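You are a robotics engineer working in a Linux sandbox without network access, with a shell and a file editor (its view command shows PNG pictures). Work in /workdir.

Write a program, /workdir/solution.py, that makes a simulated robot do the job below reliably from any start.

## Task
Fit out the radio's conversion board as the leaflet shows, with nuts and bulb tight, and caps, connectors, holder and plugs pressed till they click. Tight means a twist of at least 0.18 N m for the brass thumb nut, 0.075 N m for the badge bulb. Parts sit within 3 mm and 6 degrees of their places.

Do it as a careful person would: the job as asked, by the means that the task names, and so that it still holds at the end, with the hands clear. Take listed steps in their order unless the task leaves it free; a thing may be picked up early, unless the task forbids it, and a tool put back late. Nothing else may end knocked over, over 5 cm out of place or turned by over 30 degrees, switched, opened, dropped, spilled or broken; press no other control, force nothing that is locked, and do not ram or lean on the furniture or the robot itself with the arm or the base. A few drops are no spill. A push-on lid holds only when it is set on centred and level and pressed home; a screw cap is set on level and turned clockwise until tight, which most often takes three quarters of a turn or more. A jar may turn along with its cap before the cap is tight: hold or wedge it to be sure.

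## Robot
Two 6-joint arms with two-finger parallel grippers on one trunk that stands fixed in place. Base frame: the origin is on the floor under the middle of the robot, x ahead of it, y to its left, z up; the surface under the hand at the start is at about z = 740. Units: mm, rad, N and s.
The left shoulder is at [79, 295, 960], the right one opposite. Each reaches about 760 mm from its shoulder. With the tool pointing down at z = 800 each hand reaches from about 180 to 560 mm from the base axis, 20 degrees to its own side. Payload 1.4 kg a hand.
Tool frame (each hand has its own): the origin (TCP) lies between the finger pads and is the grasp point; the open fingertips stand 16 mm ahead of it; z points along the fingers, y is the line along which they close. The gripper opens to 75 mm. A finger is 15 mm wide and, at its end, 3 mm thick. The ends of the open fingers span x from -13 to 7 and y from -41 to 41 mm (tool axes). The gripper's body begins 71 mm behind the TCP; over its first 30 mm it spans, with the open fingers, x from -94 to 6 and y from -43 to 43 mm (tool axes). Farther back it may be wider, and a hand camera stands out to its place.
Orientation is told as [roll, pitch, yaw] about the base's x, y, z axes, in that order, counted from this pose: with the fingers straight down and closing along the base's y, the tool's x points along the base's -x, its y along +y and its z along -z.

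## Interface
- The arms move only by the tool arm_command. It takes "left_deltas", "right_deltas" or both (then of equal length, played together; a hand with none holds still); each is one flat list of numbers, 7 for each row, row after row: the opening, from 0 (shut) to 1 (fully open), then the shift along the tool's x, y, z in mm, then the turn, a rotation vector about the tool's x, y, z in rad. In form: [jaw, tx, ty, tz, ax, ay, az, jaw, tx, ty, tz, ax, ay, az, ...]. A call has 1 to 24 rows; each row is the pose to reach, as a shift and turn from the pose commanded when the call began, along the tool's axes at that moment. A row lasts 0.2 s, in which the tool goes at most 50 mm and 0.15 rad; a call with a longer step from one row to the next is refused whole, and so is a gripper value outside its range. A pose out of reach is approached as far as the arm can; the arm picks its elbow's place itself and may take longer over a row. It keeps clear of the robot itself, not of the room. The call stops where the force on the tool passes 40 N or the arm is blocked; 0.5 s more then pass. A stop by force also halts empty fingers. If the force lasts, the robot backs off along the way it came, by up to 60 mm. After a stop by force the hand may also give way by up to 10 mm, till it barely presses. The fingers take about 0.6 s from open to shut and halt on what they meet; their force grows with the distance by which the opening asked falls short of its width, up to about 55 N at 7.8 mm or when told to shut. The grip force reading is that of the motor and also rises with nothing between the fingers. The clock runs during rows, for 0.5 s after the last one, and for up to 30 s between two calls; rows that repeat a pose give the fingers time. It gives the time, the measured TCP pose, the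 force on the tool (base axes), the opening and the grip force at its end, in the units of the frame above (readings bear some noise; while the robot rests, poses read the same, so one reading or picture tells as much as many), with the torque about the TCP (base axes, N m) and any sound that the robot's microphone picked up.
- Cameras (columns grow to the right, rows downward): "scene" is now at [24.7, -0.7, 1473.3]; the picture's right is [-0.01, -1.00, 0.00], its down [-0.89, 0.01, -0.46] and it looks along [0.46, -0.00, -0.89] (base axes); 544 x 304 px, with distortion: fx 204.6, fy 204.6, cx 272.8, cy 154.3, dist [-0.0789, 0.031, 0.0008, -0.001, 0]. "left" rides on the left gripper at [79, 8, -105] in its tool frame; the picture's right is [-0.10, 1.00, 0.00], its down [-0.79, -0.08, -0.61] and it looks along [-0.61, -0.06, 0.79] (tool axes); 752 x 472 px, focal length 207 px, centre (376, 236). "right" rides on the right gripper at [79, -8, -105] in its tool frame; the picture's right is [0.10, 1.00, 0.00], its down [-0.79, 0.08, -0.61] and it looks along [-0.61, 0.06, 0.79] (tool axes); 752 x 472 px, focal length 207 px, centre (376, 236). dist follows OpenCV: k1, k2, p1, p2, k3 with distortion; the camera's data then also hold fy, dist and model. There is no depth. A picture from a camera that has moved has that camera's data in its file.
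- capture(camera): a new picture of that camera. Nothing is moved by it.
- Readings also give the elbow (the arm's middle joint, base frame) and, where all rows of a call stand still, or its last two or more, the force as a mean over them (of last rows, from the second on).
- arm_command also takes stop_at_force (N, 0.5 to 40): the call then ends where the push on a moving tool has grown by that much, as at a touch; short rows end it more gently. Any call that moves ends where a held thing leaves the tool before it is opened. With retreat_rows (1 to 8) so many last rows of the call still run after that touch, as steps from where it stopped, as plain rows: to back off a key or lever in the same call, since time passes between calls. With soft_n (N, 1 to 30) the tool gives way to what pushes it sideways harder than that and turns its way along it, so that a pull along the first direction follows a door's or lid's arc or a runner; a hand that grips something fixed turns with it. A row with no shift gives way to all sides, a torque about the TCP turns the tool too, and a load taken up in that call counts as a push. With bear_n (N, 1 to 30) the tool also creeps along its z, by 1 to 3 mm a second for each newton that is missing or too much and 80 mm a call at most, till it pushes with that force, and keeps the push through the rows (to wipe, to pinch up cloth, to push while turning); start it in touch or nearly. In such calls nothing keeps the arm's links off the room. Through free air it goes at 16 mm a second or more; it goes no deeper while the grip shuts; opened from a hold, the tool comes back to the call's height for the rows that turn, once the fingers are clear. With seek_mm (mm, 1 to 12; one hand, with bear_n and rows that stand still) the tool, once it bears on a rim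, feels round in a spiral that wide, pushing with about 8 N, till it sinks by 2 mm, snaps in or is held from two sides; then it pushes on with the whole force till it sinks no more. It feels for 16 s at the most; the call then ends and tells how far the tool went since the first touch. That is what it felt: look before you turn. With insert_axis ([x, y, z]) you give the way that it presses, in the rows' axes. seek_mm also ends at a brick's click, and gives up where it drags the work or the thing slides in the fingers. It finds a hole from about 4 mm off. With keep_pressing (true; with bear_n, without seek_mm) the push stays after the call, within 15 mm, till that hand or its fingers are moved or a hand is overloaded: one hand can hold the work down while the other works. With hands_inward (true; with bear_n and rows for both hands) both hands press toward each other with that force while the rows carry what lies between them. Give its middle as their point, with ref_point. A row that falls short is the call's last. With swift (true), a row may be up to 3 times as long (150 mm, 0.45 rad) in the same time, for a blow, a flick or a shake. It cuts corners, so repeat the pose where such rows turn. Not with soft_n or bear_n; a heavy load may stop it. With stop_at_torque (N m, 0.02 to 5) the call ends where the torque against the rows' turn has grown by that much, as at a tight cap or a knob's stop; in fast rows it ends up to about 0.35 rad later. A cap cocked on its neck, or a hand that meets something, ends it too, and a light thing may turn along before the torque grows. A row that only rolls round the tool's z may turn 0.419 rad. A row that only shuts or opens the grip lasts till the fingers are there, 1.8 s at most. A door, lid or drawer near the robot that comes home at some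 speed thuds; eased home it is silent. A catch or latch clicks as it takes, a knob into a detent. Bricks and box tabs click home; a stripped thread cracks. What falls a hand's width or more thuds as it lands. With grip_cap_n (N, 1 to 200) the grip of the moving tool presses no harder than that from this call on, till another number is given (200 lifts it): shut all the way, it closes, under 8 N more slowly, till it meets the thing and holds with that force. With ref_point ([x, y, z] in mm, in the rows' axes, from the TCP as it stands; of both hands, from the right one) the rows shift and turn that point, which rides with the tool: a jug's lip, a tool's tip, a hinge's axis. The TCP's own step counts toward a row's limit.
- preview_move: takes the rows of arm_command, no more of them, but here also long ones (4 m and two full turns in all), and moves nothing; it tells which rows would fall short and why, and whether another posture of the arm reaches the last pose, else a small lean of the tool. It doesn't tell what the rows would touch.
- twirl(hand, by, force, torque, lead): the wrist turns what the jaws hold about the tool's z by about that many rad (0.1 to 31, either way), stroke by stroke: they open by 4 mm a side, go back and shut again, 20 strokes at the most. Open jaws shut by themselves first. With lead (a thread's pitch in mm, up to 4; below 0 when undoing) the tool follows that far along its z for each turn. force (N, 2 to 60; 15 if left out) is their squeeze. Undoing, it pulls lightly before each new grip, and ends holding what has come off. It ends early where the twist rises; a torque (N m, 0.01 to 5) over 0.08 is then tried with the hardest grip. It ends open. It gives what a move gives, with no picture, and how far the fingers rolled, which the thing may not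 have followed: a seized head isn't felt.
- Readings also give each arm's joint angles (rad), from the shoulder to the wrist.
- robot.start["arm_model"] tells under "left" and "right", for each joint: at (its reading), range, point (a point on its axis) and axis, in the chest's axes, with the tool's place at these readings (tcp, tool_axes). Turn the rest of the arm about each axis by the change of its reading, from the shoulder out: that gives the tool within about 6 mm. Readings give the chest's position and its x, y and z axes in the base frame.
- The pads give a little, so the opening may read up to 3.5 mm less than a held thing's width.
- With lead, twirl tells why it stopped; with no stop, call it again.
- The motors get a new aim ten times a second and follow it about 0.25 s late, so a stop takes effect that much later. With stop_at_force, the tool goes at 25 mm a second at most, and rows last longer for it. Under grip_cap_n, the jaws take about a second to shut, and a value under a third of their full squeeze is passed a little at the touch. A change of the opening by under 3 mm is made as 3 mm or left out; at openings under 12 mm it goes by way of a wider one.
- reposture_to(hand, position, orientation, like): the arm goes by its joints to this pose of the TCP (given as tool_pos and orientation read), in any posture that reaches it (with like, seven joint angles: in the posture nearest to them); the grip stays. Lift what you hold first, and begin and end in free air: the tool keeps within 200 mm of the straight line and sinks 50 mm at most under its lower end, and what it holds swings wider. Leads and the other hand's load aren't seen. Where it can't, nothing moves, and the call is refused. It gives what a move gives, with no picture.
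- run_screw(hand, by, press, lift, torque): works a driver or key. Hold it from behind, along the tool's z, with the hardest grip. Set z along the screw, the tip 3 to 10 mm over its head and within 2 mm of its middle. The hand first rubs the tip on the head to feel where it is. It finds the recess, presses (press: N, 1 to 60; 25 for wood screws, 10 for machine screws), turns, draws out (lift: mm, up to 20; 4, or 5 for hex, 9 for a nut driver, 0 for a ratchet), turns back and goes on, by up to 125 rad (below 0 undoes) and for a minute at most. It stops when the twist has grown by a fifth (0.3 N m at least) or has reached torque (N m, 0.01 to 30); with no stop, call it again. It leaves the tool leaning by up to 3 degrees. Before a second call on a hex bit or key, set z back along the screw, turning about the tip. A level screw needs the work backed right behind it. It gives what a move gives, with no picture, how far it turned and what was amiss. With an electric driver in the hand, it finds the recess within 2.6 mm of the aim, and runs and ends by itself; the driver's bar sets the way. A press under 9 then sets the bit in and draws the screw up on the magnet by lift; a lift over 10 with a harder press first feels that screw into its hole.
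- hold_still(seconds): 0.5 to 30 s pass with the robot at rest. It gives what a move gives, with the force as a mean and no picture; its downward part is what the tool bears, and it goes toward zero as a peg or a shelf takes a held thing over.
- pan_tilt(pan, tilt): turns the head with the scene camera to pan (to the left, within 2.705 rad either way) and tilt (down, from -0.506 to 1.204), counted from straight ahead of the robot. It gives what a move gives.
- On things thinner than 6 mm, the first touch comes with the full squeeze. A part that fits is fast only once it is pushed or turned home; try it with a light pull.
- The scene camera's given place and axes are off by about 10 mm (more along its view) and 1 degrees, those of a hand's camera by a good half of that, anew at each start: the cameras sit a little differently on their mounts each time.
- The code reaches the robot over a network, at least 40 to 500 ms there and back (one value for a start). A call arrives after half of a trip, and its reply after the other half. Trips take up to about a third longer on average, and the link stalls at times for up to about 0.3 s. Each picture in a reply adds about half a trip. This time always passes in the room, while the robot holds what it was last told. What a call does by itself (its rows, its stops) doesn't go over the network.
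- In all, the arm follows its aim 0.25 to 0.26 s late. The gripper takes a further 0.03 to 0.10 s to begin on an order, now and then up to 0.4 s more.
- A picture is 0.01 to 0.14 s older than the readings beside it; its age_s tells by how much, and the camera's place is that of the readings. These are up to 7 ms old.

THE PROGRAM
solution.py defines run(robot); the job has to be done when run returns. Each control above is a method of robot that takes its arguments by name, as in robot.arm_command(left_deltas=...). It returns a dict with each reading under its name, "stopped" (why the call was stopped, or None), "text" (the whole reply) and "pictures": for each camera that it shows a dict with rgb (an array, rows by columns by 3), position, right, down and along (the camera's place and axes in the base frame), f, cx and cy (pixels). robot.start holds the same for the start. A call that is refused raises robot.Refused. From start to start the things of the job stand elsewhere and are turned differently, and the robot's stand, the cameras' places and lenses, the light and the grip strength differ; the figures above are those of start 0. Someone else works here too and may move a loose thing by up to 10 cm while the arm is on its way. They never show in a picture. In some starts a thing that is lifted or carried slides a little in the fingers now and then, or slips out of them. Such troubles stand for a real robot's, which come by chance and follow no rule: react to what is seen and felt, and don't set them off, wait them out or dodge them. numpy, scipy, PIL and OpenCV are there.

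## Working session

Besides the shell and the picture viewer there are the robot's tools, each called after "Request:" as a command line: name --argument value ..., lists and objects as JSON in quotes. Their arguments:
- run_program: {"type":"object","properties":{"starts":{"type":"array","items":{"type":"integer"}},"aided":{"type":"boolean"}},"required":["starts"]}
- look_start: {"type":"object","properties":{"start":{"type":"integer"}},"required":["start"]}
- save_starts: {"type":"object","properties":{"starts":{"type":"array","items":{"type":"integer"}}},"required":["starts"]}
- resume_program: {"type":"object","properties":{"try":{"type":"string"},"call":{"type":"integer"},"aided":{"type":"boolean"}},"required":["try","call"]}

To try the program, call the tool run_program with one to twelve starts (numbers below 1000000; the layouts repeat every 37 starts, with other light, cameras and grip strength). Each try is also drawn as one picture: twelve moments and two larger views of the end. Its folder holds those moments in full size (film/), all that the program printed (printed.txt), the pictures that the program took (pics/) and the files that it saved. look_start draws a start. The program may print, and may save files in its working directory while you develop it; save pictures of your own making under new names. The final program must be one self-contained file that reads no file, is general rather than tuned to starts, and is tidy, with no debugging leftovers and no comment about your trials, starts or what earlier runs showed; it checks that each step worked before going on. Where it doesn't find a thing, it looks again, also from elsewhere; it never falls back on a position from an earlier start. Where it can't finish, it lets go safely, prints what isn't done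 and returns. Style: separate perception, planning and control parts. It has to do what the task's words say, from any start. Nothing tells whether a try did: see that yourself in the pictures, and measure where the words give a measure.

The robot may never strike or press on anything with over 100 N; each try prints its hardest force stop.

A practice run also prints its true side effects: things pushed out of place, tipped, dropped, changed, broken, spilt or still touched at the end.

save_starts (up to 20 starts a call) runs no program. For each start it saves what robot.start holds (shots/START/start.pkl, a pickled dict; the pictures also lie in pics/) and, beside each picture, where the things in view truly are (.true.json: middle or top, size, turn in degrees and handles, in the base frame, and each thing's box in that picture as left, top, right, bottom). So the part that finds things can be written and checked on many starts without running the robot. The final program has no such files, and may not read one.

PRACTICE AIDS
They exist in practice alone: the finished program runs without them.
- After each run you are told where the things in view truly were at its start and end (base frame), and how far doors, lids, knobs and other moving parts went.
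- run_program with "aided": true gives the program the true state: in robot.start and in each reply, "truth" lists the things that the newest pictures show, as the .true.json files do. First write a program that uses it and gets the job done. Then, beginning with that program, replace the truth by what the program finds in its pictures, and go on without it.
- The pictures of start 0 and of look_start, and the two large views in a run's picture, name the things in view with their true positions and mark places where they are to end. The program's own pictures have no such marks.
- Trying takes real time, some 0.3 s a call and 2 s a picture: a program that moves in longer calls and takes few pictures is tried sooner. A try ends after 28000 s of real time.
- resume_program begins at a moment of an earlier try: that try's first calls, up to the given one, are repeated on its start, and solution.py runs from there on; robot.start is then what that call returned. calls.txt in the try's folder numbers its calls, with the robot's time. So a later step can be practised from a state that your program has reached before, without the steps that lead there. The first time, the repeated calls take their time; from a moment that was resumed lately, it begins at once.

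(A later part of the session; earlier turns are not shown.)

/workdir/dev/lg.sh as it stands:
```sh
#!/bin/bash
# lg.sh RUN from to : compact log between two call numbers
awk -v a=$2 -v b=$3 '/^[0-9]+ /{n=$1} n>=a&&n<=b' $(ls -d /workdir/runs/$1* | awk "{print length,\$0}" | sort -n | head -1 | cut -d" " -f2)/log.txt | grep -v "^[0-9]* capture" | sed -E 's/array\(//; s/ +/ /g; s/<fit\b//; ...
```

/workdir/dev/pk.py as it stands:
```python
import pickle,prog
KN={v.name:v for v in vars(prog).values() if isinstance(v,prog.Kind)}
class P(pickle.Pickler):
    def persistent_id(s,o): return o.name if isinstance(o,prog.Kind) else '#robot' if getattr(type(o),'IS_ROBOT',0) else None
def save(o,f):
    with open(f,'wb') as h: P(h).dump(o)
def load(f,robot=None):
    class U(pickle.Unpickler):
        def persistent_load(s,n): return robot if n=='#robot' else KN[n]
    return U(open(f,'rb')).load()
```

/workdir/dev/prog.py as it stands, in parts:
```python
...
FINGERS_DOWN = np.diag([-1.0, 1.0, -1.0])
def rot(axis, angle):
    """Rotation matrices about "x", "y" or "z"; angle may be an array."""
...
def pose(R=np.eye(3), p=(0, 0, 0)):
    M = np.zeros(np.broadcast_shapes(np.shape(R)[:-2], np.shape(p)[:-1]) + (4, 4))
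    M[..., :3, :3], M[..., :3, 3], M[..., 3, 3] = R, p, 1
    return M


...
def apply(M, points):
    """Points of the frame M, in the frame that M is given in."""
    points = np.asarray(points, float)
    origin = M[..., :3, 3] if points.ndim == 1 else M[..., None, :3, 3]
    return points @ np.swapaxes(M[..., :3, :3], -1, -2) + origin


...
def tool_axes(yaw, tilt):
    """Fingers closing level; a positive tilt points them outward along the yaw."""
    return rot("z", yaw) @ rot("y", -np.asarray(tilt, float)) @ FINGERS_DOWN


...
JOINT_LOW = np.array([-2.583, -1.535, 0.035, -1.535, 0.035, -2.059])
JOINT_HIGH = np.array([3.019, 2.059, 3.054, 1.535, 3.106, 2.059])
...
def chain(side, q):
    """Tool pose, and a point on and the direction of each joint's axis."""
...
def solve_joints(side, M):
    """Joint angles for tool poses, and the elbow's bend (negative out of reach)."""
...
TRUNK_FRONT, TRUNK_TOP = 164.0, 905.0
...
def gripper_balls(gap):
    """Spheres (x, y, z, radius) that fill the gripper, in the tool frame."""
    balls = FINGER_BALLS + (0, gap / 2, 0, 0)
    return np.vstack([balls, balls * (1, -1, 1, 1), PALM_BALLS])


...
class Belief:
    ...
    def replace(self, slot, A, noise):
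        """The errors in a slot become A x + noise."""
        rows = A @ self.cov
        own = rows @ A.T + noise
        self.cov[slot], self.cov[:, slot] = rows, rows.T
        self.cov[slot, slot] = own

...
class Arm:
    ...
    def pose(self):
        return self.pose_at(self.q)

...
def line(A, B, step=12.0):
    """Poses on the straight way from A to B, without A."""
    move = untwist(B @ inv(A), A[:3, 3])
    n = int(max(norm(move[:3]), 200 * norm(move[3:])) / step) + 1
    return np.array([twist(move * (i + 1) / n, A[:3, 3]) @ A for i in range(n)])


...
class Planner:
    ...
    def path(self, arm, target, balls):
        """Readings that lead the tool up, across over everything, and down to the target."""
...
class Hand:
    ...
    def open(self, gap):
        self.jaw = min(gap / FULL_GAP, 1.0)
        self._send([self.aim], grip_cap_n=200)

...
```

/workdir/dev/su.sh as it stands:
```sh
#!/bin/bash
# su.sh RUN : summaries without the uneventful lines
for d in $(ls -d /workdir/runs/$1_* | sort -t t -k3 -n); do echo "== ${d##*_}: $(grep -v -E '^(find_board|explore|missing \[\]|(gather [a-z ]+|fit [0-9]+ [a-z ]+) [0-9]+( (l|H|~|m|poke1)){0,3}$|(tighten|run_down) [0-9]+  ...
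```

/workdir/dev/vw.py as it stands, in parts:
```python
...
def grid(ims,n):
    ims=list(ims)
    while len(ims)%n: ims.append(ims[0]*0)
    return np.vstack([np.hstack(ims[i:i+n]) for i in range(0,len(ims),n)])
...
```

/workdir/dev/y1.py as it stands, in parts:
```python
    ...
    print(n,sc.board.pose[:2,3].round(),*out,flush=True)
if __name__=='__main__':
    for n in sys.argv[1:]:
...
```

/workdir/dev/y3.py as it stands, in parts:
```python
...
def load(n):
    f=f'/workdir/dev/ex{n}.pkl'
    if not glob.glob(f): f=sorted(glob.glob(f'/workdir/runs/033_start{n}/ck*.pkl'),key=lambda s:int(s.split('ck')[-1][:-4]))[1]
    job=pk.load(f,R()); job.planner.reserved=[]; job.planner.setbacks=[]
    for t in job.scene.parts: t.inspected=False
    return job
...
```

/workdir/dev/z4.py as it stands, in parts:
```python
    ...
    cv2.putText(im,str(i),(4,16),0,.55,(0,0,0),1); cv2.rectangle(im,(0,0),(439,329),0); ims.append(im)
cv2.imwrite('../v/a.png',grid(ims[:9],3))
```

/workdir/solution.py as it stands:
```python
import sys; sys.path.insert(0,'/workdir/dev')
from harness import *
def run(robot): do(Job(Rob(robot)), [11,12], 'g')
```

```bash
cd /workdir && dev/su.sh 035 700; dev/lg.sh 035_start5 1050 1085 175 | grep -v "fit board" | head -70
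```

```text
== start5: missing ['stand'];5 cap 158 [160: is not where it was] l;11 power supply 454 H [463: : the held thing left the t] s [479: is not where it was] s [491: is not where it was] s l ^ ~;clear_cord 11 power supply 535 s H [540: is not where it was] s H [546: is not where it was] ^ s H [584: the fingers do not get down round the plug] H [589: is not where it was] s H [597: is not where it was] [602: is not where it was] [639: no power supply is to be found] [679: no power supply is to be found];11 power supply 681 s [686: is not where it was] [727: no power supply is to be found] [763: no power supply is to be found] [807: no power supply is to be found] [849: no power supply is to be found] [888: no power supply is to be found] [928: no power supply is to be found] [966: no power supply is to be found];FAILED 11;19 bulb 1061 [1068: : the force on the tool pas] m m ~;cpu 329 calls 1147 left [11, 12, 13, 14, 15];
== start11: gather cap 29 H [40: is not held right];1 spacer 65 [68: is not where it was] H l;7 cap 302 H l H [339: the fingers do not get down round the cap] l;8 cap 389 H [405: : the held thing left the t] s [411: there is no viewpoint] [415: there is no viewpoint] [419: there is no viewpoint] [423: there is no viewpoint] [427: there is no viewpoint] [431: there is no viewpoint] [435: there is no viewpoint];FAILED 8;11 power supply 526 H [528: is not where it was] s H ~ l [572: is not where it was] [601: no power supply is to be found] s ~ ^;clear_cord 11 power supply 636 s;15 plug 928 [930: is not where it was] s H [946: is not where it was] s H [966: is not where it was] s [980: is not where it was] [1009: no plug is to be found] [1041: no plug is to be found] [1074: no plug is to be found] [1106: no plug is to be found];FAILED 15;cpu 222 calls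 1308 left [8, 15];
1050 1977s r glide 3 [527.6 -109.3 803. ] F [0. -0.8 2.6]  gap 24.6 56.5
 at [0.4 0.8 15.2 -0. -0. -0. ]
 fit amplifier 452 0.70 2 [0. 0.2 0.2 -0. -0.1 0. ]
 fit lamp holder 53 0.52 0 [-0.1 -0.1 1.8 0.1 -0. 0. ]
 fit lamp holder 53 0.52 0 [-0.1 -0.2 1.8 0.1 -0.1 0. ]
 fit lamp holder 51 0.50 0 [-0.1 -0.1 1.8 0.3 -0.1 -0. ]
 seen [0.4 0.6 15.6 -0.1 -0.1 0. ] slid [0.3 1.1 1.2] sd [0.2 0.4] TRUE-err [0.3 -0.8 0.7] tilt 1 (0)
1052 1979s r glide 3 [527.7 -109. 795.5] F [-5.6 0.2 3.9]  gap 24.6 56.8
 at [0.3 0.5 8. -0. -0.1 0. ]
1053 1981s r press 4 [528.4 -109.8 792.1] F [-3.06 0.59 5.69]  gap 24.6 56.9
 at [-0.4 0.2 4.9 0.5 0.3 -0. ]
1054 1982s r press 4 [527.9 -110.1 789.5] F [0.78 0.18 7.34]  gap 24.6 57.3
 at [-1.1 0.4 2.7 0.2 0.5 0. ]
1055 1983s r press 4 [527.5 -110.8 788. ] F [0.79 0.6 10.66]  gap 24.6 57.3
 at [-1.6 0.9 1.9 0.2 0.7 -0. ]
1056 1985s r press 4 [526.9 -110.9 786.4] F [0.27 0.58 14.69]  gap 24.6 57.3
 at [-2.6 1.4 1. 0.6 1.1 -0. ]
1057 1986s r press 4 [526.7 -111.4 782. ] F [-0.87 2.59 16.95]  gap 24.6 57.3 heard: snap
 at [-4.6 1.1 -2.9 0.6 1.9 0. ]
1058 1988s r press 6 [528.2 -109.4 787.1] F [-4. 1.7 -0.6]  gap 24.6 56.9
 at [-1.7 -0.5 -0.3 -0.1 0.8 0. ]
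1059 1989s r open<let_go 1 [527.1 -112.5 784.1] F [-2.47 0.51 0.7 ]  gap 32.6 0.1
1060 1990s r glide<withdraw<let_go 4 [527. -123.2 809.2] F [4.7 -0.5 -2.3]  gap 32.6 0.1
 fit lamp holder 69 0.48 1 [-0.2 1. 0.5 0. 0.4 0. ]
 fit lamp holder 69 0.48 1 [-0.2 1. 0.5 0. 0.4 0. ]
 RESTS [1.01 0.3 0.5 0.3 -0.03 0. ] TRUE-err [1. -0.3 -0.2] tilt 2 (0)
CHECKPOINT 1061
STEP fit 19 bulb
1062 1994s r park<travel<observe 14 [262.7 -479.5 1001.9] F [3.3 -2.5 1.1]  gap 75.0 0.1
1063 1999s l travel<observe<inspect 22 [312.5 -41.3 792.1] F [0.6 -0.4 1.3]  gap 75.0 0.1
 LEG bulb [344. 39. 751.] right yaw 5 tilt 45 -> yaw -91 tilt -45 final lean -0.00 width 22.4
1065 2006s l park<travel<pick 22 [264.7 470.5 997.1] F [1.9 1.2 0.5]  gap 75.0 0.1
1066 2010s r travel<pick<fetch 19 [320.4 28.2 839.8] F [-1.5 -4.3 3.8]  gap 36.0 0.0 right hand out of reach approached as far as the arm can: row 17 (row 17: the arm would me
 fit bulb 105 0.70 8 [3.1 0.1 -1.4 -0.1 0.8 -0.4]
1068 2012s r glide<pick<fetch 5 [311.5 36.8 828.8] F [0.9 0.1 6.9]  gap 36.0 0.0 stops so far: 1 the hardest at 63 N stopped in row 5 (right hand): the force on the tool passe
 TROUBLE move stopped: stopped in row 5 (right hand): the force on the tool passed its limit at 63 N (the readings are from after the stop) (hand on the robot's body); the com
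1069 2013s r open<recover<do 1 [312.4 35.8 829.9] F [1.82 2.82 4.58]  gap 43.0 0.0 stops so far: 1 the hardest at 63 N
1070 2014s r glide<recover<do 1 [312.8 35. 830.5] F [1.2 1.9 3.3]  gap 43.0 0.1 stops so far: 1 the hardest at 63 N
 LEG bulb [345. 39. 751.] right yaw 5 tilt 45 -> yaw -91 tilt -45 final lean -0.00 width 22.4
1071 2017s r travel<pick<fetch 7 [330.1 25.1 788.2] F [-0.8 0.2 2.6]  gap 36.0 0.2 stops so far: 1 the hardest at 63 N
 fit bulb 118 0.78 3 [1.6 0.1 -0.5 -0. 0.6 -0.7]
1073 2018s r glide<pick<fetch 3 [328.8 26.6 771.5] F [0. -1.3 1.7]  gap 36.0 0.1 stops so far: 1 the hardest at 63 N
1074 2020s r glide<pick<fetch 3 [327.2 27.4 755.1] F [-0.5 -0.7 2.8]  gap 36.0 0.0 stops so far: 1 the hardest at 63 N
 fit bulb 106 0.69 6 [1.4 0.3 -0.1 -0.1 0.8 0.8]
1076 2021s r settle<pick<fetch 4 [327.2 29.9 755.7] F [0.3 -0.2 2. ]  gap 36.0 0.1 stops so far: 1 the hardest at 63 N
1077 2023s r settle<pick<fetch 4 [326.3 29.5 754.7] F [-2. -3.3 3.6]  gap 35.9 0.0 stops so far: 1 the hardest at 63 N
1078 2025s r close<pick<fetch 2 [327.7 30.6 754.5] F [-1.18 -0.82 3.13]  gap 20.5 16.9 stops so far: 1 the hardest at 63 N
1079 2026s r glide<rise<pick 3 [327.5 30.3 776.2] F [1.1 0. -3.2]  gap 20.5 17.1 stops so far: 1 the hardest at 63 N
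 fit bulb 80 0.88 3 [2.4 0.5 -0.4 -0.1 1.6 -0.2]
1081 2029s r travel<come_over 12 [421. -6.9 886. ] F [-1.4 0.4 0.6]  gap 20.5 16.9 stops so far: 1 the hardest at 63 N
1082 2032s r travel<come_over 12 [529.9 -111.6 863.9] F [-0.4 -0.8 2. ]  gap 20.5 16.2 stops so far: 1 the hardest at 63 N
 at [-0.7 -1.2 42.6 -0.4 0.5 0. ]
 fit bulb 92 0.77 6 [0.2 0.5 -2.1 -0.9 0.4 -0. ]
1084 2034s r glide<come_over 3 [528.2 -109.8 852. ] F [-0.8 -0.5 1.7]  gap 20.5 16.7 stops so far: 1 the hardest at 63 N
 at [-0.6 -0.1 30.7 0.4 0.1 -0. ]
 fit amplifier 491 0.72 1 [0. 0.4 -0.2 -0.1 -0.1 0.1]
 fit bulb 93 0.74 1 [-0. -0.1 0. -0.4 0.3 -0. ]
 seen [-1.2 -0.3 30.4 0.6 0.4 -0. ] slid [2.2 -0.3 2.6] sd [0.4 0.5] truth -
```

```bash
cd /workdir && grep -h "^1066 \|^1068 " runs/035_start5/log.txt | cut -c1-900; echo; grep -h "would me\|robot's body" runs/03[0-6]*/log.txt | sed 's/gap.*out of reach//' | cut -c1-260 | head -20; grep -n "TRUNK" src/*.py; sed -n 40,95p src/c_belief.py
```

```text
1066 2010s r travel<pick<fetch 19 [320.4  28.2 839.8] F [-1.5 -4.3  3.8] M [0.01 0.47 0.17] gap 36.0 0.0 right hand out of reach, approached as far as the arm can: row 17 (row 17: the arm would meet the robot's body; short by 6.0 mm and 0.0 rad)
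1068 2012s r glide<pick<fetch 5 [311.5  36.8 828.8] F [0.9 0.1 6.9] M [-0.14  1.39  0.21] gap 36.0 0.0 stops so far: 1, the hardest at 63 N stopped in row 5 (right hand): the force on the tool passed its limit at 63 N (the readings are from after the stop) (hand on the robot's body); the commanded pose is now the measured one

903 1444s l press<set_in<fit 4 [307.5 -68.8 780.4] F [-4.7  0.9 25.4] M [-0.27 -0.43 -0.02] , approached as far as the arm can: row 2 (row 2: the arm would meet the robot's body; short by 4.0 mm and 0.017 rad)
904 1445s l press<set_in<fit 4 [307.5 -68.8 780.4] F [-4.3  1.1 25.1] M [-0.08 -0.43  0.09] , approached as far as the arm can: row 1 (row 1: the arm would meet the robot's body; short by 5.0 mm and 0.017 rad)
905 1446s l press<set_in<fit 4 [307.6 -68.8 780.4] F [-4.6  1.3 24.2] M [-0.06 -0.38  0.12] , approached as far as the arm can: row 1 (row 1: the arm would meet the robot's body; short by 5.0 mm and 0.017 rad)
906 1447s l press<set_in<fit 4 [307.3 -68.9 780.5] F [-2.9 -1.9 25.6] M [ 0.  -0.3  0.1] , approached as far as the arm can: row 1 (row 1: the arm would meet the robot's body; short by 4.0 mm and 0.017 rad)
907 1448s l press<set_in<fit 4 [307.3 -68.9 780.5] F [-3. -1. 26.] M [-0.03 -0.27  0.04] , approached as far as the arm can: row 1 (row 1: the arm would meet the robot's body; short by 4.0 mm and 0.017 rad)
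908 1448s l press<set_in<fit 4 [307.3 -68.9 780.5] F [-1.  -0.9 25.1] M [ 0.02 -0.19  0.04] , approached as far as the arm can: row 1 (row 1: the arm would meet the robot's body; short by 5.0 mm and 0.017 rad)
909 1450s l press<set_in<fit 4 [307.4 -68.7 780.1] F [-4.1  0.8 26. ] M [-0.25 -0.47 -0.01] , approached as far as the arm can: row 1 (row 1: the arm would meet the robot's body; short by 5.0 mm and 0.017 rad)
924 1479s l press<set_in<fit 4 [308.8 -74.6 786.7] F [-2.8  2.8 19.5] M [-0.16  0.09 -0.06] , approached as far as the arm can: row 1 (row 1: the arm would meet the robot's body; short by 6.0 mm and 0.017 rad)
925 1480s l press<set_in<fit 4 [308.8 -74.6 786.7] F [-3.4  2.5 19. ] M [-0.24  0.11 -0.03] , approached as far as the arm can: row 1 (row 1: the arm would meet the robot's body; short by 5.0 mm and 0.017 rad)
926 1480s l press<set_in<fit 4 [308.8 -74.6 786.7] F [-2.8  3.7 20.1] M [-0.17  0.08 -0.09] , approached as far as the arm can: row 1 (row 1: the arm would meet the robot's body; short by 4.0 mm and 0.017 rad)
927 1481s l press<set_in<fit 4 [308.8 -74.6 786.7] F [-3.1  2.6 18.6] M [-0.17  0.11 -0.04] , approached as far as the arm can: row 1 (row 1: the arm would meet the robot's body; short by 5.0 mm and 0.017 rad)
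928 1482s l press<set_in<fit 4 [308.8 -74.6 786.7] F [-2.3  3.1 18.9] M [-0.14  0.12 -0.06] , approached as far as the arm can: row 1 (row 1: the arm would meet the robot's body; short by 5.0 mm and 0.017 rad)
929 1483s l press<set_in<fit 4 [308.8 -74.6 786.7] F [-1.7  2.7 19. ] M [-0.19  0.09 -0.04] , approached as far as the arm can: row 1 (row 1: the arm would meet the robot's body; short by 5.0 mm and 0.017 rad)
930 1484s l press<set_in<fit 4 [308.9 -74.6 786.7] F [-2.3  2.5 19.3] M [-0.16  0.1  -0.04] , approached as far as the arm can: row 1 (row 1: the arm would meet the robot's body; short by 5.0 mm and 0.017 rad)
931 1485s l press<set_in<fit 4 [308.9 -74.6 786.7] F [-2.8  1.9 18.8] M [-0.18  0.08 -0.04] , approached as far as the arm can: row 1 (row 1: the arm would meet the robot's body; short by 6.0 mm and 0.017 rad)
932 1485s l press<set_in<fit 4 [308.9 -74.6 786.7] F [-2.4  2.  19. ] M [-0.18  0.1  -0.03] , approached as far as the arm can: row 1 (row 1: the arm would meet the robot's body; short by 6.0 mm and 0.017 rad)
947 1514s l press<set_in<fit 4 [308.4 -74.2 786.6] F [-6.1  1.5 21. ] M [-0.18  0.11 -0.05] , approached as far as the arm can: row 1 (row 1: the arm would meet the robot's body; short by 3.0 mm and 0.017 rad)
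948 1514s l press<set_in<fit 4 [308.5 -74.2 786.6] F [-5.2  1.4 20.7] M [-0.18  0.09 -0.04] , approached as far as the arm can: row 1 (row 1: the arm would meet the robot's body; short by 6.0 mm and 0.017 rad)
949 1515s l press<set_in<fit 4 [308.5 -74.2 786.6] F [-5.   1.  21.9] M [-0.15  0.07  0.  ] , approached as far as the arm can: row 1 (row 1: the arm would meet the robot's body; short by 5.0 mm and 0.017 rad)
950 1516s l press<set_in<fit 4 [308.5 -74.2 786.6] F [-5.1  0.2 20.7] M [-0.15  0.09 -0.02] , approached as far as the arm can: row 1 (row 1: the arm would meet the robot's body; short by 5.0 mm and 0.017 rad)
src/b_models.py:161:TRUNK_FRONT, TRUNK_TOP = 164.0, 905.0
src/f_planning.py:154:        room = np.minimum((np.maximum(x - TRUNK_FRONT, z - TRUNK_TOP) - balls[:, 3]).min(1), self.FAR)
src/f_planning.py:221:        bare &= (scene.CELLS[..., 0] > TRUNK_FRONT + 50) | (abs(scene.CELLS[..., 1]) > 200)

class Arm:
    """Where a tool and its camera truly are, given what the motors read."""
    OFFSET, BASE, MOUNT, PLAY, LOCAL, JITTER = (slice(0, 6), slice(6, 12), slice(12, 18),
                                                slice(18, 20), slice(20, 26), slice(26, 29))
    BACKLASH = 0.12 * DEG       # of the first joint, to either side
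    FLEX = 0.2                  # mm / N by which a loaded tool gives way, unseen by the motors
    PASSING = np.r_[np.array([0.17, 0.09, 0.08, 0.12, 0.12, 0.12]) * DEG, 0.35, 0.35, 0.3]
    SPREAD = np.r_[np.array([1.1, 0.8, 0.8, 2.5, 2.0, 3.0]) * DEG, 5, 5, 3, 0.3 * DEG, 0.4 * DEG,
                   0.3 * DEG, [4] * 3, [0.4 * DEG] * 3, [0.08 * DEG] * 2, PASSING]

    def __init__(self, belief, name, start):
        self.belief, self.name, self.side = belief, name, 1 if name == "left" else -1
        self.slot = belief.admit(self, self.SPREAD)
        self.errors = np.zeros(len(self.SPREAD))
        self.errors[[1, 9, 10, 18, 19]] = np.array([0.7, 0.22 * self.side, -0.6, 0.06, 0.06]) * DEG  # sag
        self.told_mount = inv(self.told_pose(start)) @ camera_pose(start["pictures"][name])
        self.q = solve_joints(self.side, self.told_pose(start))[0]
        self.gap, self.slack = start[name + "_finger_gap"], 0.0

    def told_pose(self, reply):
        R = Rotation.from_euler("xyz", reply[self.name + "_orientation"]).as_matrix()
        return pose(R @ FINGERS_DOWN, reply[self.name + "_tool_pos"])

    def moved_to(self, told, force):
        """Takes the readings after a move; the errors that belong to one posture fade."""
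        q = solve_joints(self.side, told)[0]
        keep = np.r_[[0.985 * np.exp(-norm((q - self.q) * (2, 2, 2, 1, 1, 1)) / 1.4)] * 6, 0, 0, 0]
        flex = np.r_[np.zeros(8), self.FLEX * max(force[2] - 4, 0)]
        passing = slice(self.slot.start + self.LOCAL.start, self.slot.stop)
        self.belief.replace(passing, keep[:, None] * self.belief.selector(passing),
                            np.diag((1 - keep ** 2) * self.PASSING ** 2 + (0.6 * flex) ** 2))
        self.errors[self.LOCAL.start:] = keep * self.errors[self.LOCAL.start:] + flex
        self.slack = np.clip(self.slack - (q[0] - self.q[0]), -self.BACKLASH, self.BACKLASH)
        self.q = q

    def nudge(self, by):
        self.errors += by

    @property
    def base(self):
        return twist(self.errors[self.BASE], shoulder(self.side))

    def _hang(self, q):
        """The side to which the gripper's weight takes up the play of the wrist's joints."""
        tool, points, axes = chain(self.side, q + self.errors[self.OFFSET])
        return np.tanh((np.cross(apply(tool, (-39, 0, -96)) - points[3:5], -UP) * axes[3:5]).sum(1) / 6)

    def _true_joints(self, q):
        slack = np.clip(self.slack - (q[0] - self.q[0]), -self.BACKLASH, self.BACKLASH)
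        play = np.r_[slack, 0, 0, self._hang(q) * self.errors[self.PLAY], 0]
        return q + self.errors[self.OFFSET] + self.errors[self.LOCAL] + play

    def pose_at(self, q):
        return shifted(self.base @ chain(self.side, self._true_joints(q))[0], self.errors[self.JITTER])
```

```bash
cd /workdir; sed -n 158,178p src/b_models.py; grep -H "approached as far" runs/03[3-6]*/log.txt | sed 's/runs.//; s/.log.txt//; s/ F .*as the arm can//' | cut -c1-230 | awk -F: '{c[$1]++; if(c[$1]<4) print}' | head -50
```

```text
FINGER_SOLIDS = {side: finger(side, 0) for side in (1, -1)}
PALM_SOLIDS = [block((-44, 0), (100, 90), -100, -62, GREY)]
CAMERA_AT = np.array([79.0, 0.0, -105.0])
TRUNK_FRONT, TRUNK_TOP = 164.0, 905.0


def _finger_balls():
    for z in (13.8, 11, 7.5, 4, 0, -5, -11, -18, -26, -35, -45, -55):
        rear, thick = (np.interp(-z, -FINGER[:, 0], FINGER[:, k]) for k in (1, 2))
        r = thick / 2
        for x in np.linspace(FINGER_FRONT - r, rear + r, int((FINGER_FRONT - rear) / thick) + 2):
            yield x, r, z, r


FINGER_BALLS = np.array(list(_finger_balls()))
PALM_BALLS = np.array(
    [(x, y, z, 10) for x in np.linspace(-85, -3, 6) for y in np.linspace(-36, 36, 5) for z in (-71, -92)]
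    + [(-88, y, -68, 15) for y in np.linspace(-32, 32, 5)]
    + [(-44, 0, z, r) for z, r in ((-125, 36), (-165, 36), (-205, 40), (-240, 48))]
    + [(x, 0, -126, 13) for x in (10, 30, 50)] + [(86, y, -115, 21.5) for y in (-8, 8)])

033_start0:193 314s r settle<set_in<fit 4 [430.9 140.6 816.2]: row 2 (row 2: joint 6 at its end (1 is at the shoulder); short by 4.0 mm and 0.017 rad)
033_start0:200 323s r settle<set_in<fit 4 [431.1 138.8 814. ]: row 2 (row 2: joint 6 at its end (1 is at the shoulder); short by 5.0 mm and 0.017 rad)
033_start0:204 329s r glide<set_in<fit 4 [431.  140.4 816.7]: row 2 (row 2: joint 6 at its end (1 is at the shoulder); short by 6.0 mm and 0.017 rad)
033_start12:903 1444s l press<set_in<fit 4 [307.5 -68.8 780.4]: row 2 (row 2: the arm would meet the robot's body; short by 4.0 mm and 0.017 rad)
033_start12:904 1445s l press<set_in<fit 4 [307.5 -68.8 780.4]: row 1 (row 1: the arm would meet the robot's body; short by 5.0 mm and 0.017 rad)
033_start12:905 1446s l press<set_in<fit 4 [307.6 -68.8 780.4]: row 1 (row 1: the arm would meet the robot's body; short by 5.0 mm and 0.017 rad)
035_start5:1066 2010s r travel<pick<fetch 19 [320.4  28.2 839.8]: row 17 (row 17: the arm would meet the robot's body; short by 6.0 mm and 0.0 rad)
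036_start18:160 299s l park<travel<pick 13 [ 268.4  476.3 1031.3]: row 13 (row 13: joint 4 at its end (1 is at the shoulder); short by 9.0 mm and 0.017 rad)
```

```bash
cd /workdir/dev && python - <<'E'
import pickle,numpy as np
d=pickle.load(open('self.pkl','rb')); print(type(d),len(d)); print(d[:3] if isinstance(d,list) else list(d.items())[:3])
E
grep -l self.pkl *.py; dev=1; ls /workdir/runs | grep -v "^03" | head -60 | tr '\n' ' '; grep -B3 -A3 "^1066 " ../runs/035_start5/calls.txt | cut -c1-200
```

```text
<class 'list'> 660
[(array([[-9.51743503e-02, -9.94903686e-01, -3.32941172e-02,
         3.14003995e+02],
       [-9.39100158e-01,  1.00829833e-01, -3.28518247e-01,
         2.12779018e+02],
       [ 3.30201055e-01,  0.00000000e+00, -9.43910623e-01,
         7.57000000e+02],
       [ 0.00000000e+00,  0.00000000e+00,  0.00000000e+00,
         1.00000000e+00]]), array([-0.03309775,  0.48765412,  2.38186428,  0.31881064,  1.23741869,
        1.42883232]), 'every row is in reach'), (array([[-2.84783254e-01,  9.58542906e-01,  9.69515396e-03,
         1.55380738e+02],
       [ 9.57987916e-01,  2.84948237e-01, -3.26137166e-02,
        -6.67302047e+01],
       [-3.40242637e-02,  0.00000000e+00, -9.99421007e-01,
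         7.57000000e+02],
       [ 0.00000000e+00,  0.00000000e+00,  0.00000000e+00,
         1.00000000e+00]]), array([1.31318117, 0.7972368 , 1.63000862, 0.6803331 , 1.57186238,
       0.03131914]), "left hand would fall short: row 5, 6 (row 5: the arm would meet the robot's body; short by 6.0 mm and 0.017 rad; no clear posture reaches the last pose from here)"), (array([[-5.57731495e-01, -8.08743633e-01,  1.86733277e-01,
         2.22898735e+02],
       [-7.66901496e-01,  5.88161319e-01,  2.56765183e-01,
         5.18130657e+02],
       [-3.17486497e-01,  0.00000000e+00, -9.48262793e-01,
         8.80000000e+02],
       [ 0.00000000e+00,  0.00000000e+00,  0.00000000e+00,
         1.00000000e+00]]), array([-0.92881308, -0.04960287,  2.27616424,  0.59197984,  1.57498697,
        0.01251694]), 'every row is in reach')]
w14.py
w15.py
w16.py
w17.py
002_start1 003_start0 004_start0 005_start0 006_start0 007_start0 008_start0 009_start0 009_start1 009_start12 009_start14 009_start17 009_start18 009_start3 009_start4 009_start6 009_start9 010_start0 010_start1 010_start3 011_start0 012_start0 013_start0 014_start0 015_start0 016_start0 016_start1 017_start0 017_start37 017_start74 018_start37 019_start74 020_start37 021_start37 022_start37 023_start0 023_start37 023_start74 024_start0 024_start111 024_start37 024_start74 025_start0 025_start1 025_start37 025_start38 025_start74 025_start75 026_start0 026_start1 026_start2 026_start3 026_start4 026_start5 026_start6 026_start7 026_start8 026_start9 027_start74 028_start74 1063 1999.4 s arm_command
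1064 1999.5 s capture
1065 2005.5 s arm_command
1066 2009.5 s arm_command
1067 2009.6 s capture
1068 2011.7 s arm_command
1069 2012.6 s arm_command
```

```bash
cd /workdir/dev && cat w17.py | head -30; grep -l preview_move ../runs/*/solution.py *.py | head; cat $(grep -l preview_move ../runs/*/solution.py | tail -1) | head -30; python - <<'E'
import pickle,numpy as np,collections,re
d=pickle.load(open('self.pkl','rb'))
print(collections.Counter(re.sub(r'[\d.]+','N',re.sub(r'row [\d, ]+','row ',t))[:170] for M,q,t in d).most_common(8))
E
```

```text
from u4 import *
import pk
D=pickle.load(open('self.pkl','rb')); bad=np.array(['body' in t for _,_,t in D]); M=np.array([d[0] for d in D]); B=gripper_balls(75); c=(TRUNK.distance(apply(M,B[:,:3]))-B[:,3]).min(1); print('missed',np.sort(c[bad])[-12:],'wasted',(c[~bad]<1.5).mean())
for s in map(int,sys.argv[1:]): pk.save(go(s),f'sc{s}.pkl')
../runs/010_start0/solution.py
../runs/010_start1/solution.py
../runs/010_start3/solution.py
import sys,pickle,os; sys.path.insert(0,'/workdir/dev')
from prog import *
def run(robot):
    rng=np.random.default_rng(int(os.getcwd().split('start')[-1])); out=[]
    def go(h,s,M):
        robot.reposture_to(hand=h,position=M[:3,3].tolist(),orientation=Rotation.from_matrix(M[:3,:3]@FINGERS_DOWN).as_euler('xyz').tolist(),like=np.insert(solve_joints(s,M)[0],2,0).tolist())
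    go('right',-1,pose(tool_axes(-.7,0),[270,-480,1000])); H=pose(tool_axes(-.3,0),[380,230,960]); go('left',1,H); q0=solve_joints(1,H)[0]
    while len(out)<220:
        M=pose(tool_axes(rng.uniform(-3.2,3.2),rng.uniform(-.6,.9)),[rng.uniform(150,340),rng.uniform(-150,520),rng.choice([757,757,880])])
        q,b=solve_joints(1,M)
        if b<.3 or (q<JOINT_LOW+.05).any() or (q>JOINT_HIGH-.05).any(): continue
        d=[]
        for t in np.linspace(0,1,7)[1:]:
            D=inv(H)@chain(1,q0+t*(q-q0))[0]; d+=[1.,*D[:3,3],*Rotation.from_matrix(D[:3,:3]).as_rotvec()]
        try: r=robot.preview_move(left_deltas=[float(x) for x in d]); txt=r['text']
        except robot.Refused as e: txt='REFUSED '+str(e)
        out.append((M,q,txt))
    pickle.dump(out,open('data.pkl','wb'))
[('every row is in reach', 461), ("left hand would fall short: row (row : the arm would meet the robot's body; short by N mm and N rad; no clear posture reaches the last pose from here)", 103), ("left hand would fall short: row (row : the arm would meet the robot's body; short by N mm and N rad; no clear posture reaches the last pose from here; it does with the to", 94), ('left hand would fall short: row (row : joint N at its end (N is at the shoulder); short by N mm and N rad; another posture of the arm reaches the last pose)', 1), ("left hand would fall short: row (row : the arm would meet the robot's body; short by N mm and N rad; another posture of the arm reaches the last pose)", 1)]
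```

```bash
cd /workdir && cat > solution.py <<'E'
import sys,pickle,os; sys.path.insert(0,'/workdir/dev')
from prog import *
def run(robot):
    rng=np.random.default_rng(int(os.getcwd().split('start')[-1])+5); out=[]
    def go(h,s,M):
        robot.reposture_to(hand=h,position=M[:3,3].tolist(),orientation=Rotation.from_matrix(M[:3,:3]@FINGERS_DOWN).as_euler('xyz').tolist(),like=np.insert(solve_joints(s,M)[0],2,0).tolist())
    go('right',-1,pose(tool_axes(-.7,0),[270,-480,1000])); H=pose(tool_axes(-.3,0),[380,230,960]); go('left',1,H); q0=solve_joints(1,H)[0]; B=gripper_balls(75)
    while len(out)<450:
        M=pose(tool_axes(rng.uniform(-3.2,3.2),rng.uniform(-1.1,1.2))@rot('x',rng.choice([0,0,rng.uniform(-.7,.7)])),[rng.uniform(170,400),rng.uniform(-200,520),rng.uniform(755,1000)])
        q,b=solve_joints(1,M)
        if b<.3 or (q<JOINT_LOW+.03).any() or (q>JOINT_HIGH-.03).any(): continue
        P=apply(M,B[:,:3]); c=(np.maximum(P[:,0]-TRUNK_FRONT,P[:,2]-TRUNK_TOP)-B[:,3]).min()
        if c<-8 or min((P[:,0]-B[:,3]).min(),chain(1,q)[1][3,0]-40)>(175 if rng.random()<.9 else 260): continue
        d=[]
        for t in np.linspace(0,1,7)[1:]:
            D=inv(H)@chain(1,q0+t*(q-q0))[0]; d+=[1.,*D[:3,3],*Rotation.from_matrix(D[:3,:3]).as_rotvec()]
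        try: r=robot.preview_move(left_deltas=[float(x) for x in d]); txt=r['text']
        except robot.Refused as e: txt='REFUSED '+str(e)
        out.append((M,q,txt))
    pickle.dump(out,open('data.pkl','wb'))
E
```

```text
(no output)
```

Request:
run_program --starts '[0,1]'

```text
start 0: the program ran to its end; ended at 85 s after 452 calls; force stops 0; side effects: none; picture: runs/037_start0/film.png
truly, at the start (base frame, mm): conversion board middle [476.0, 76.0, 778.0], turned -93.0 degrees; red amplifier module middle [549.0, -167.0, 751.0], turned 16.0 degrees; white spacer middle [516.0, -88.0, 747.0], turned 147.0 degrees; white spacer middle [610.0, 142.0, 747.0], turned 158.0 degrees; white spacer middle [439.0, -207.0, 747.0], turned -79.0 degrees; black power supply middle [541.0, 311.0, 756.0], turned 31.0 degrees; wooden clamp bar middle [300.0, 186.0, 746.0], turned -160.0 degrees; black post cap middle [442.0, -302.0, 746.0], turned -131.0 degrees; black post cap middle [299.0, -71.0, 746.0], turned 76.0 degrees; black post cap middle [486.0, -254.0, 746.0], turned -111.0 degrees; black post cap middle [341.0, -92.0, 746.0], turned -155.0 degrees; green terminal block middle [288.0, -139.0, 746.0], turned 174.0 degrees; green terminal block middle [610.0, -39.0, 746.0], turned -128.0 degrees; brass thumb nut middle [308.0, 108.0, 747.0], turned 12.0 degrees; brass thumb nut middle [414.0, 281.0, 747.0], turned -105.0 degrees; green lever connector middle [386.0, 399.0, 747.0], turned 0.0 degrees
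truly, at the end (base frame, mm): conversion board middle [476.0, 76.0, 778.0], turned -93.0 degrees; red amplifier module middle [549.0, -167.0, 751.0], turned 16.0 degrees; white spacer middle [516.0, -88.0, 747.0], turned 147.0 degrees; white spacer middle [591.0, -93.0, 747.0], turned -108.0 degrees; white spacer middle [610.0, 142.0, 747.0], turned 158.0 degrees; white spacer middle [439.0, -207.0, 747.0], turned -79.0 degrees; black power supply middle [541.0, 311.0, 756.0], turned 31.0 degrees; wooden clamp bar middle [300.0, 186.0, 746.0], turned -160.0 degrees; black post cap middle [442.0, -302.0, 746.0], turned -131.0 degrees; black post cap middle [299.0, -71.0, 746.0], turned 76.0 degrees; black post cap middle [486.0, -254.0, 746.0], turned -111.0 degrees; black post cap middle [341.0, -92.0, 746.0], turned -155.0 degrees; green terminal block middle [288.0, -139.0, 746.0], turned 174.0 degrees; green terminal block middle [610.0, -39.0, 746.0], turned -128.0 degrees; brass thumb nut middle [308.0, 108.0, 747.0], turned 12.0 degrees; brass thumb nut middle [414.0, 281.0, 747.0], turned -105.0 degrees

start 1: the program ran to its end; ended at 49 s after 452 calls; force stops 0; side effects: none; picture: runs/037_start1/film.png
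truly, at the start (base frame, mm): conversion board middle [569.0, 34.0, 778.0], turned -89.0 degrees; red amplifier module middle [636.0, -179.0, 751.0], turned -80.0 degrees; white spacer middle [394.0, -225.0, 747.0], turned -48.0 degrees; white spacer middle [646.0, -331.0, 747.0], turned -163.0 degrees; white spacer middle [448.0, -179.0, 747.0], turned -62.0 degrees; white spacer middle [485.0, -363.0, 747.0], turned 74.0 degrees; black power supply middle [568.0, 251.0, 756.0], turned 132.0 degrees; wooden clamp bar middle [441.0, 408.0, 746.0], turned -151.0 degrees; black post cap middle [514.0, -170.0, 746.0], turned -27.0 degrees; black post cap middle [523.0, -237.0, 746.0], turned 89.0 degrees; black post cap middle [524.0, -291.0, 746.0], turned 164.0 degrees; green terminal block middle [605.0, -368.0, 746.0], turned -16.0 degrees; green terminal block middle [467.0, -241.0, 746.0], turned 80.0 degrees; brass thumb nut middle [722.0, 373.0, 747.0], turned -151.0 degrees; brass thumb nut middle [392.0, 202.0, 747.0], turned 50.0 degrees; green lever connector middle [434.0, 113.0, 747.0], turned -170.0 degrees
truly, at the end (base frame, mm): conversion board middle [569.0, 34.0, 778.0], turned -89.0 degrees; red amplifier module middle [636.0, -179.0, 751.0], turned -80.0 degrees; white spacer middle [394.0, -225.0, 747.0], turned -48.0 degrees; white spacer middle [646.0, -331.0, 747.0], turned -163.0 degrees; white spacer middle [448.0, -179.0, 747.0], turned -62.0 degrees; white spacer middle [485.0, -363.0, 747.0], turned 74.0 degrees; black power supply middle [568.0, 251.0, 756.0], turned 132.0 degrees; wooden clamp bar middle [441.0, 408.0, 746.0], turned -151.0 degrees; black post cap middle [514.0, -170.0, 746.0], turned -27.0 degrees; black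 post cap middle [523.0, -237.0, 746.0], turned 89.0 degrees; black post cap middle [524.0, -291.0, 746.0], turned 164.0 degrees; black post cap middle [718.0, -229.0, 746.0], turned 106.0 degrees; green terminal block middle [605.0, -368.0, 746.0], turned -16.0 degrees; green terminal block middle [467.0, -241.0, 746.0], turned 80.0 degrees; brass thumb nut middle [392.0, 202.0, 747.0], turned 50.0 degrees; green lever connector middle [434.0, 113.0, 747.0], turned -170.0 degrees
```

```bash
cd /workdir/dev && cat > tr.py <<'E'
from prog import *
import pickle,collections,matplotlib; matplotlib.use('Agg'); import matplotlib.pyplot as plt
D=sum([pickle.load(open(f'../runs/037_start{s}/data.pkl','rb')) for s in (0,1)],[])
print(collections.Counter(re.sub(r'[\d.]+','N',re.sub(r'row [\d, ]+','row ',t))[:150] for M,q,t in D).most_common(8))
D+=pickle.load(open('self.pkl','rb'))
D=[d for d in D if 'every row' in d[2] or 'no clear posture' in d[2]]
bad=np.array(['body' in t for _,_,t in D]); M=np.array([d[0] for d in D]); J=np.array([chain(1,d[1])[1] for d in D]); B=gripper_balls(75)
P=apply(M,B[:,:3]); c=(np.maximum(P[...,0]-TRUNK_FRONT,P[...,2]-TRUNK_TOP)-B[:,3]).min(1)
print(len(D),bad.sum(),(bad&(c>1.5)).sum())
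if __name__=='__main__':
  ok=c>1.5
  f,ax=plt.subplots(2,3,figsize=(16,9))
  cam=apply(M,(86,0,-115))
  for a,Q,n in zip(ax.T,(J[:,3],J[:,4],cam),('j4','j5','cam')):
    for aa,k in zip(a,(1,2)):
        aa.scatter(Q[ok&~bad,k],Q[ok&~bad,0],s=6,c='g'); aa.scatter(Q[ok&bad,k],Q[ok&bad,0],s=12,c='r'); aa.set_title(n+' x vs '+'xyz'[k]); aa.set_ylim(0,330); aa.grid()
  plt.tight_layout(); plt.savefig('../v/a.png',dpi=80)
E
python tr.py
```

```text
Traceback (most recent call last):
  File "/workdir/dev/tr.py", line 2, in <module>
    import pickle,collections,matplotlib; matplotlib.use('Agg'); import matplotlib.pyplot as plt
    ^^^^^^^^^^^^^^^^^^^^^^^^^^^^^^^^^^^^
ModuleNotFoundError: No module named 'matplotlib'
```

View /workdir/v/a.png

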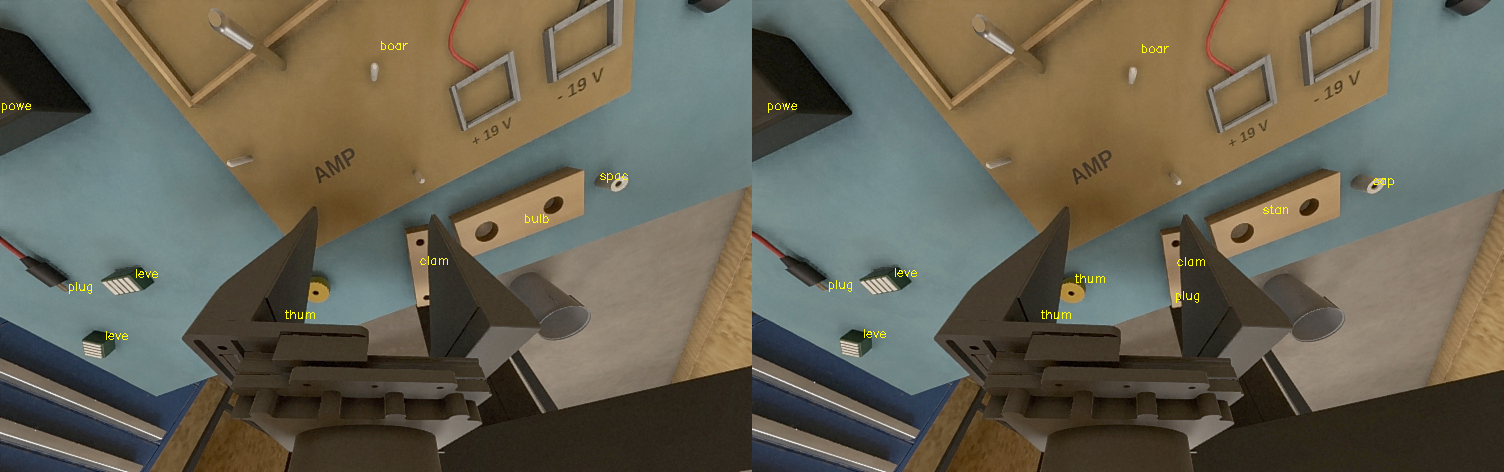

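```bash
cd /workdir/dev && python - <<'E'
s=open('tr.py').read()
s=s.replace(",matplotlib; matplotlib.use('Agg'); import matplotlib.pyplot as plt","")
s=s[:s.index("  f,ax=")]+'''  cam=apply(M,(86,0,-115)); rows=[]
  for k,lo,hi in((1,-250,550),(2,750,1300)):
    row=[]
    for Q,n in zip((J[:,3],J[:,4],cam),('j4','j5','cam')):
        im=np.full((400,480,3),255,'u1'); f=lambda u,x:(int((u-lo)/(hi-lo)*480),int(400-(x+20)/360*400))
        for u in range(lo,hi,100): cv2.line(im,f(u,-20),f(u,340),(220,220,220)); cv2.putText(im,str(u),f(u,-15),0,.35,(0,0,0))
        for x in range(0,340,50): cv2.line(im,f(lo,x),f(hi,x),(220,220,220)); cv2.putText(im,str(x),f(lo,x),0,.35,(0,0,0))
        for p,b in zip(Q[ok],bad[ok]): cv2.circle(im,f(p[k],p[0]),3 if b else 2,(0,0,255) if b else (0,160,0),-1)
        cv2.putText(im,n+' x vs '+'xyz'[k],(200,14),0,.5,(0,0,0)); row.append(im)
    rows.append(np.hstack(row))
  cv2.imwrite('../v/a.png',np.vstack(rows))
'''
open('tr.py','w').write(s)
E
python tr.py
```

```text
[('every row is in reach', 848), ("left hand would fall short: row (row : the arm would meet the robot's body; short by N mm and N rad; no clear posture reaches the last pose from here;", 35), ('left hand would fall short: row (row : joint N at its end (N is at the shoulder); short by N mm and N rad; another posture of the arm reaches the last', 10), ("left hand would fall short: row (row : the arm would meet the robot's body; short by N mm and N rad; no clear posture reaches the last pose from here)", 6), ('left hand would fall short: row (row : joint N at its end (N is at the shoulder); short by N mm and N rad; no clear posture reaches the last pose from', 1)]
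1548 238 26
```

View /workdir/v/a.png

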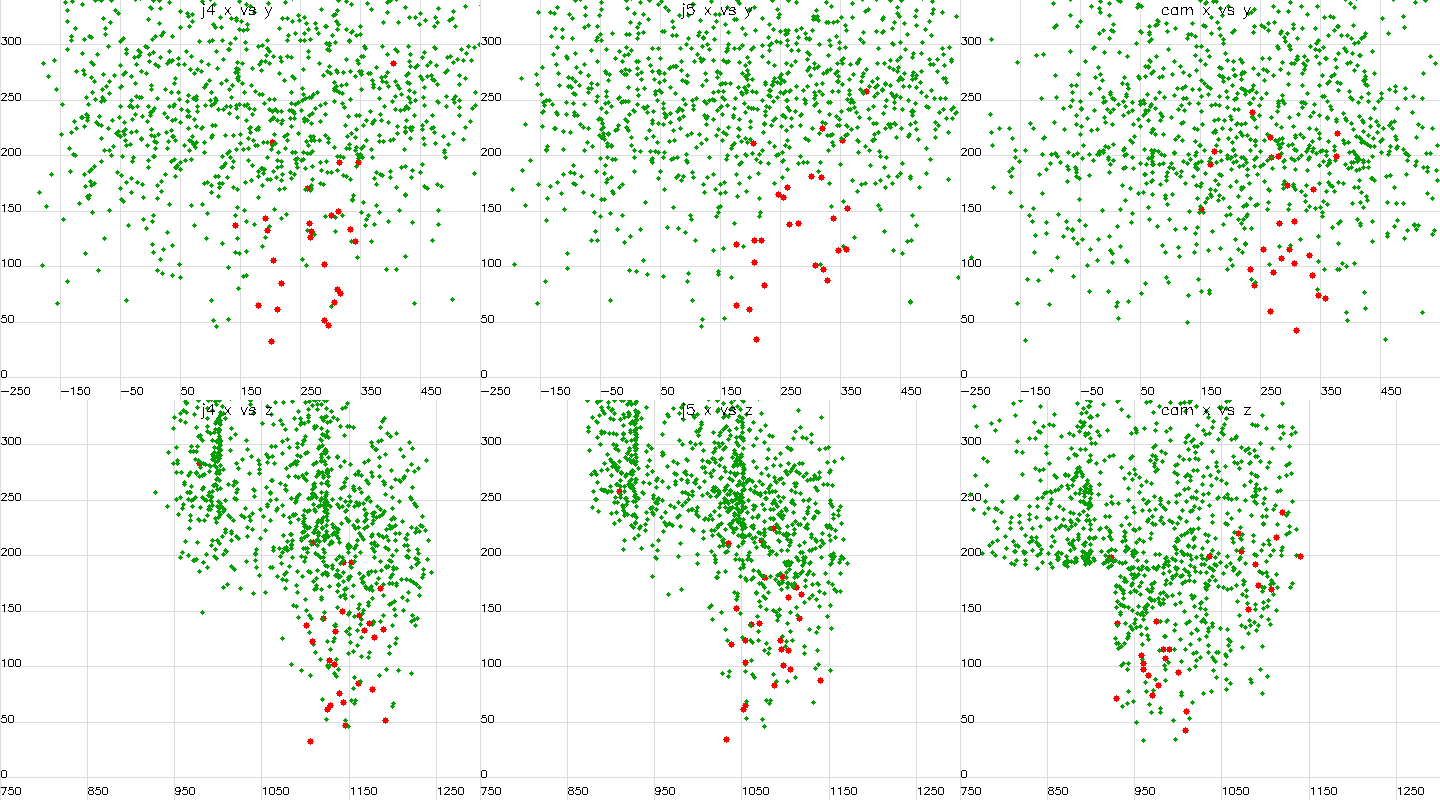

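```bash
cd /workdir/dev && python - <<'E'
from tr import *
Q=np.array([d[1] for d in D]); ok=c>1.5
for x0,r,top in((70,70,1300),(70,85,1300),(70,100,1300),(80,90,1300),(80,105,1300),(80,120,1300)):
    s=(np.hypot(P[...,0]-x0,abs(P[...,1])-300)-r-B[:,3]).min(1)
    print(x0,r,'missed',(bad&ok&(s>1.5)).sum(),'wasted',(~bad&ok&(s<1.5)).sum())
s=(np.hypot(P[...,0]-80,abs(P[...,1])-300)-90-B[:,3]).min(1)
for i in np.flatnonzero(bad&ok&(s>1.5)): print(M[i,:3,3].round(),Q[i].round(2),c[i].round(),s[i].round())
pk_=pose(tool_axes(.7,0),(270,480,1000)); print(solve_joints(1,pk_),(lambda P:(np.hypot(P[...,0]-80,abs(P[...,1])-300)-B[:,3]).min())(apply(pk_,B[:,:3])))
print(np.sort(c[bad])[-40:].round())
E
```

```text
[('every row is in reach', 848), ("left hand would fall short: row (row : the arm would meet the robot's body; short by N mm and N rad; no clear posture reaches the last pose from here;", 35), ('left hand would fall short: row (row : joint N at its end (N is at the shoulder); short by N mm and N rad; another posture of the arm reaches the last', 10), ("left hand would fall short: row (row : the arm would meet the robot's body; short by N mm and N rad; no clear posture reaches the last pose from here)", 6), ('left hand would fall short: row (row : joint N at its end (N is at the shoulder); short by N mm and N rad; no clear posture reaches the last pose from', 1)]
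1548 238 26
70 70 missed 1 wasted 62
70 85 missed 1 wasted 113
70 100 missed 0 wasted 173
80 90 missed 0 wasted 167
80 105 missed 0 wasted 245
80 120 missed 0 wasted 326
(array([-0.70744234,  0.18751602,  1.54038788,  1.41368876,  1.57079633,
       -0.00744234]), array(1.30021687)) 153.9299119092501
[-6. -5. -5. -5. -5. -5. -4. -4. -3. -3. -1. -0.  1.  1.  2.  3.  4.  6.
  8. 10. 11. 13. 18. 19. 25. 27. 30. 30. 30. 31. 33. 33. 35. 39. 43. 43.
 44. 59. 64. 77.]
```

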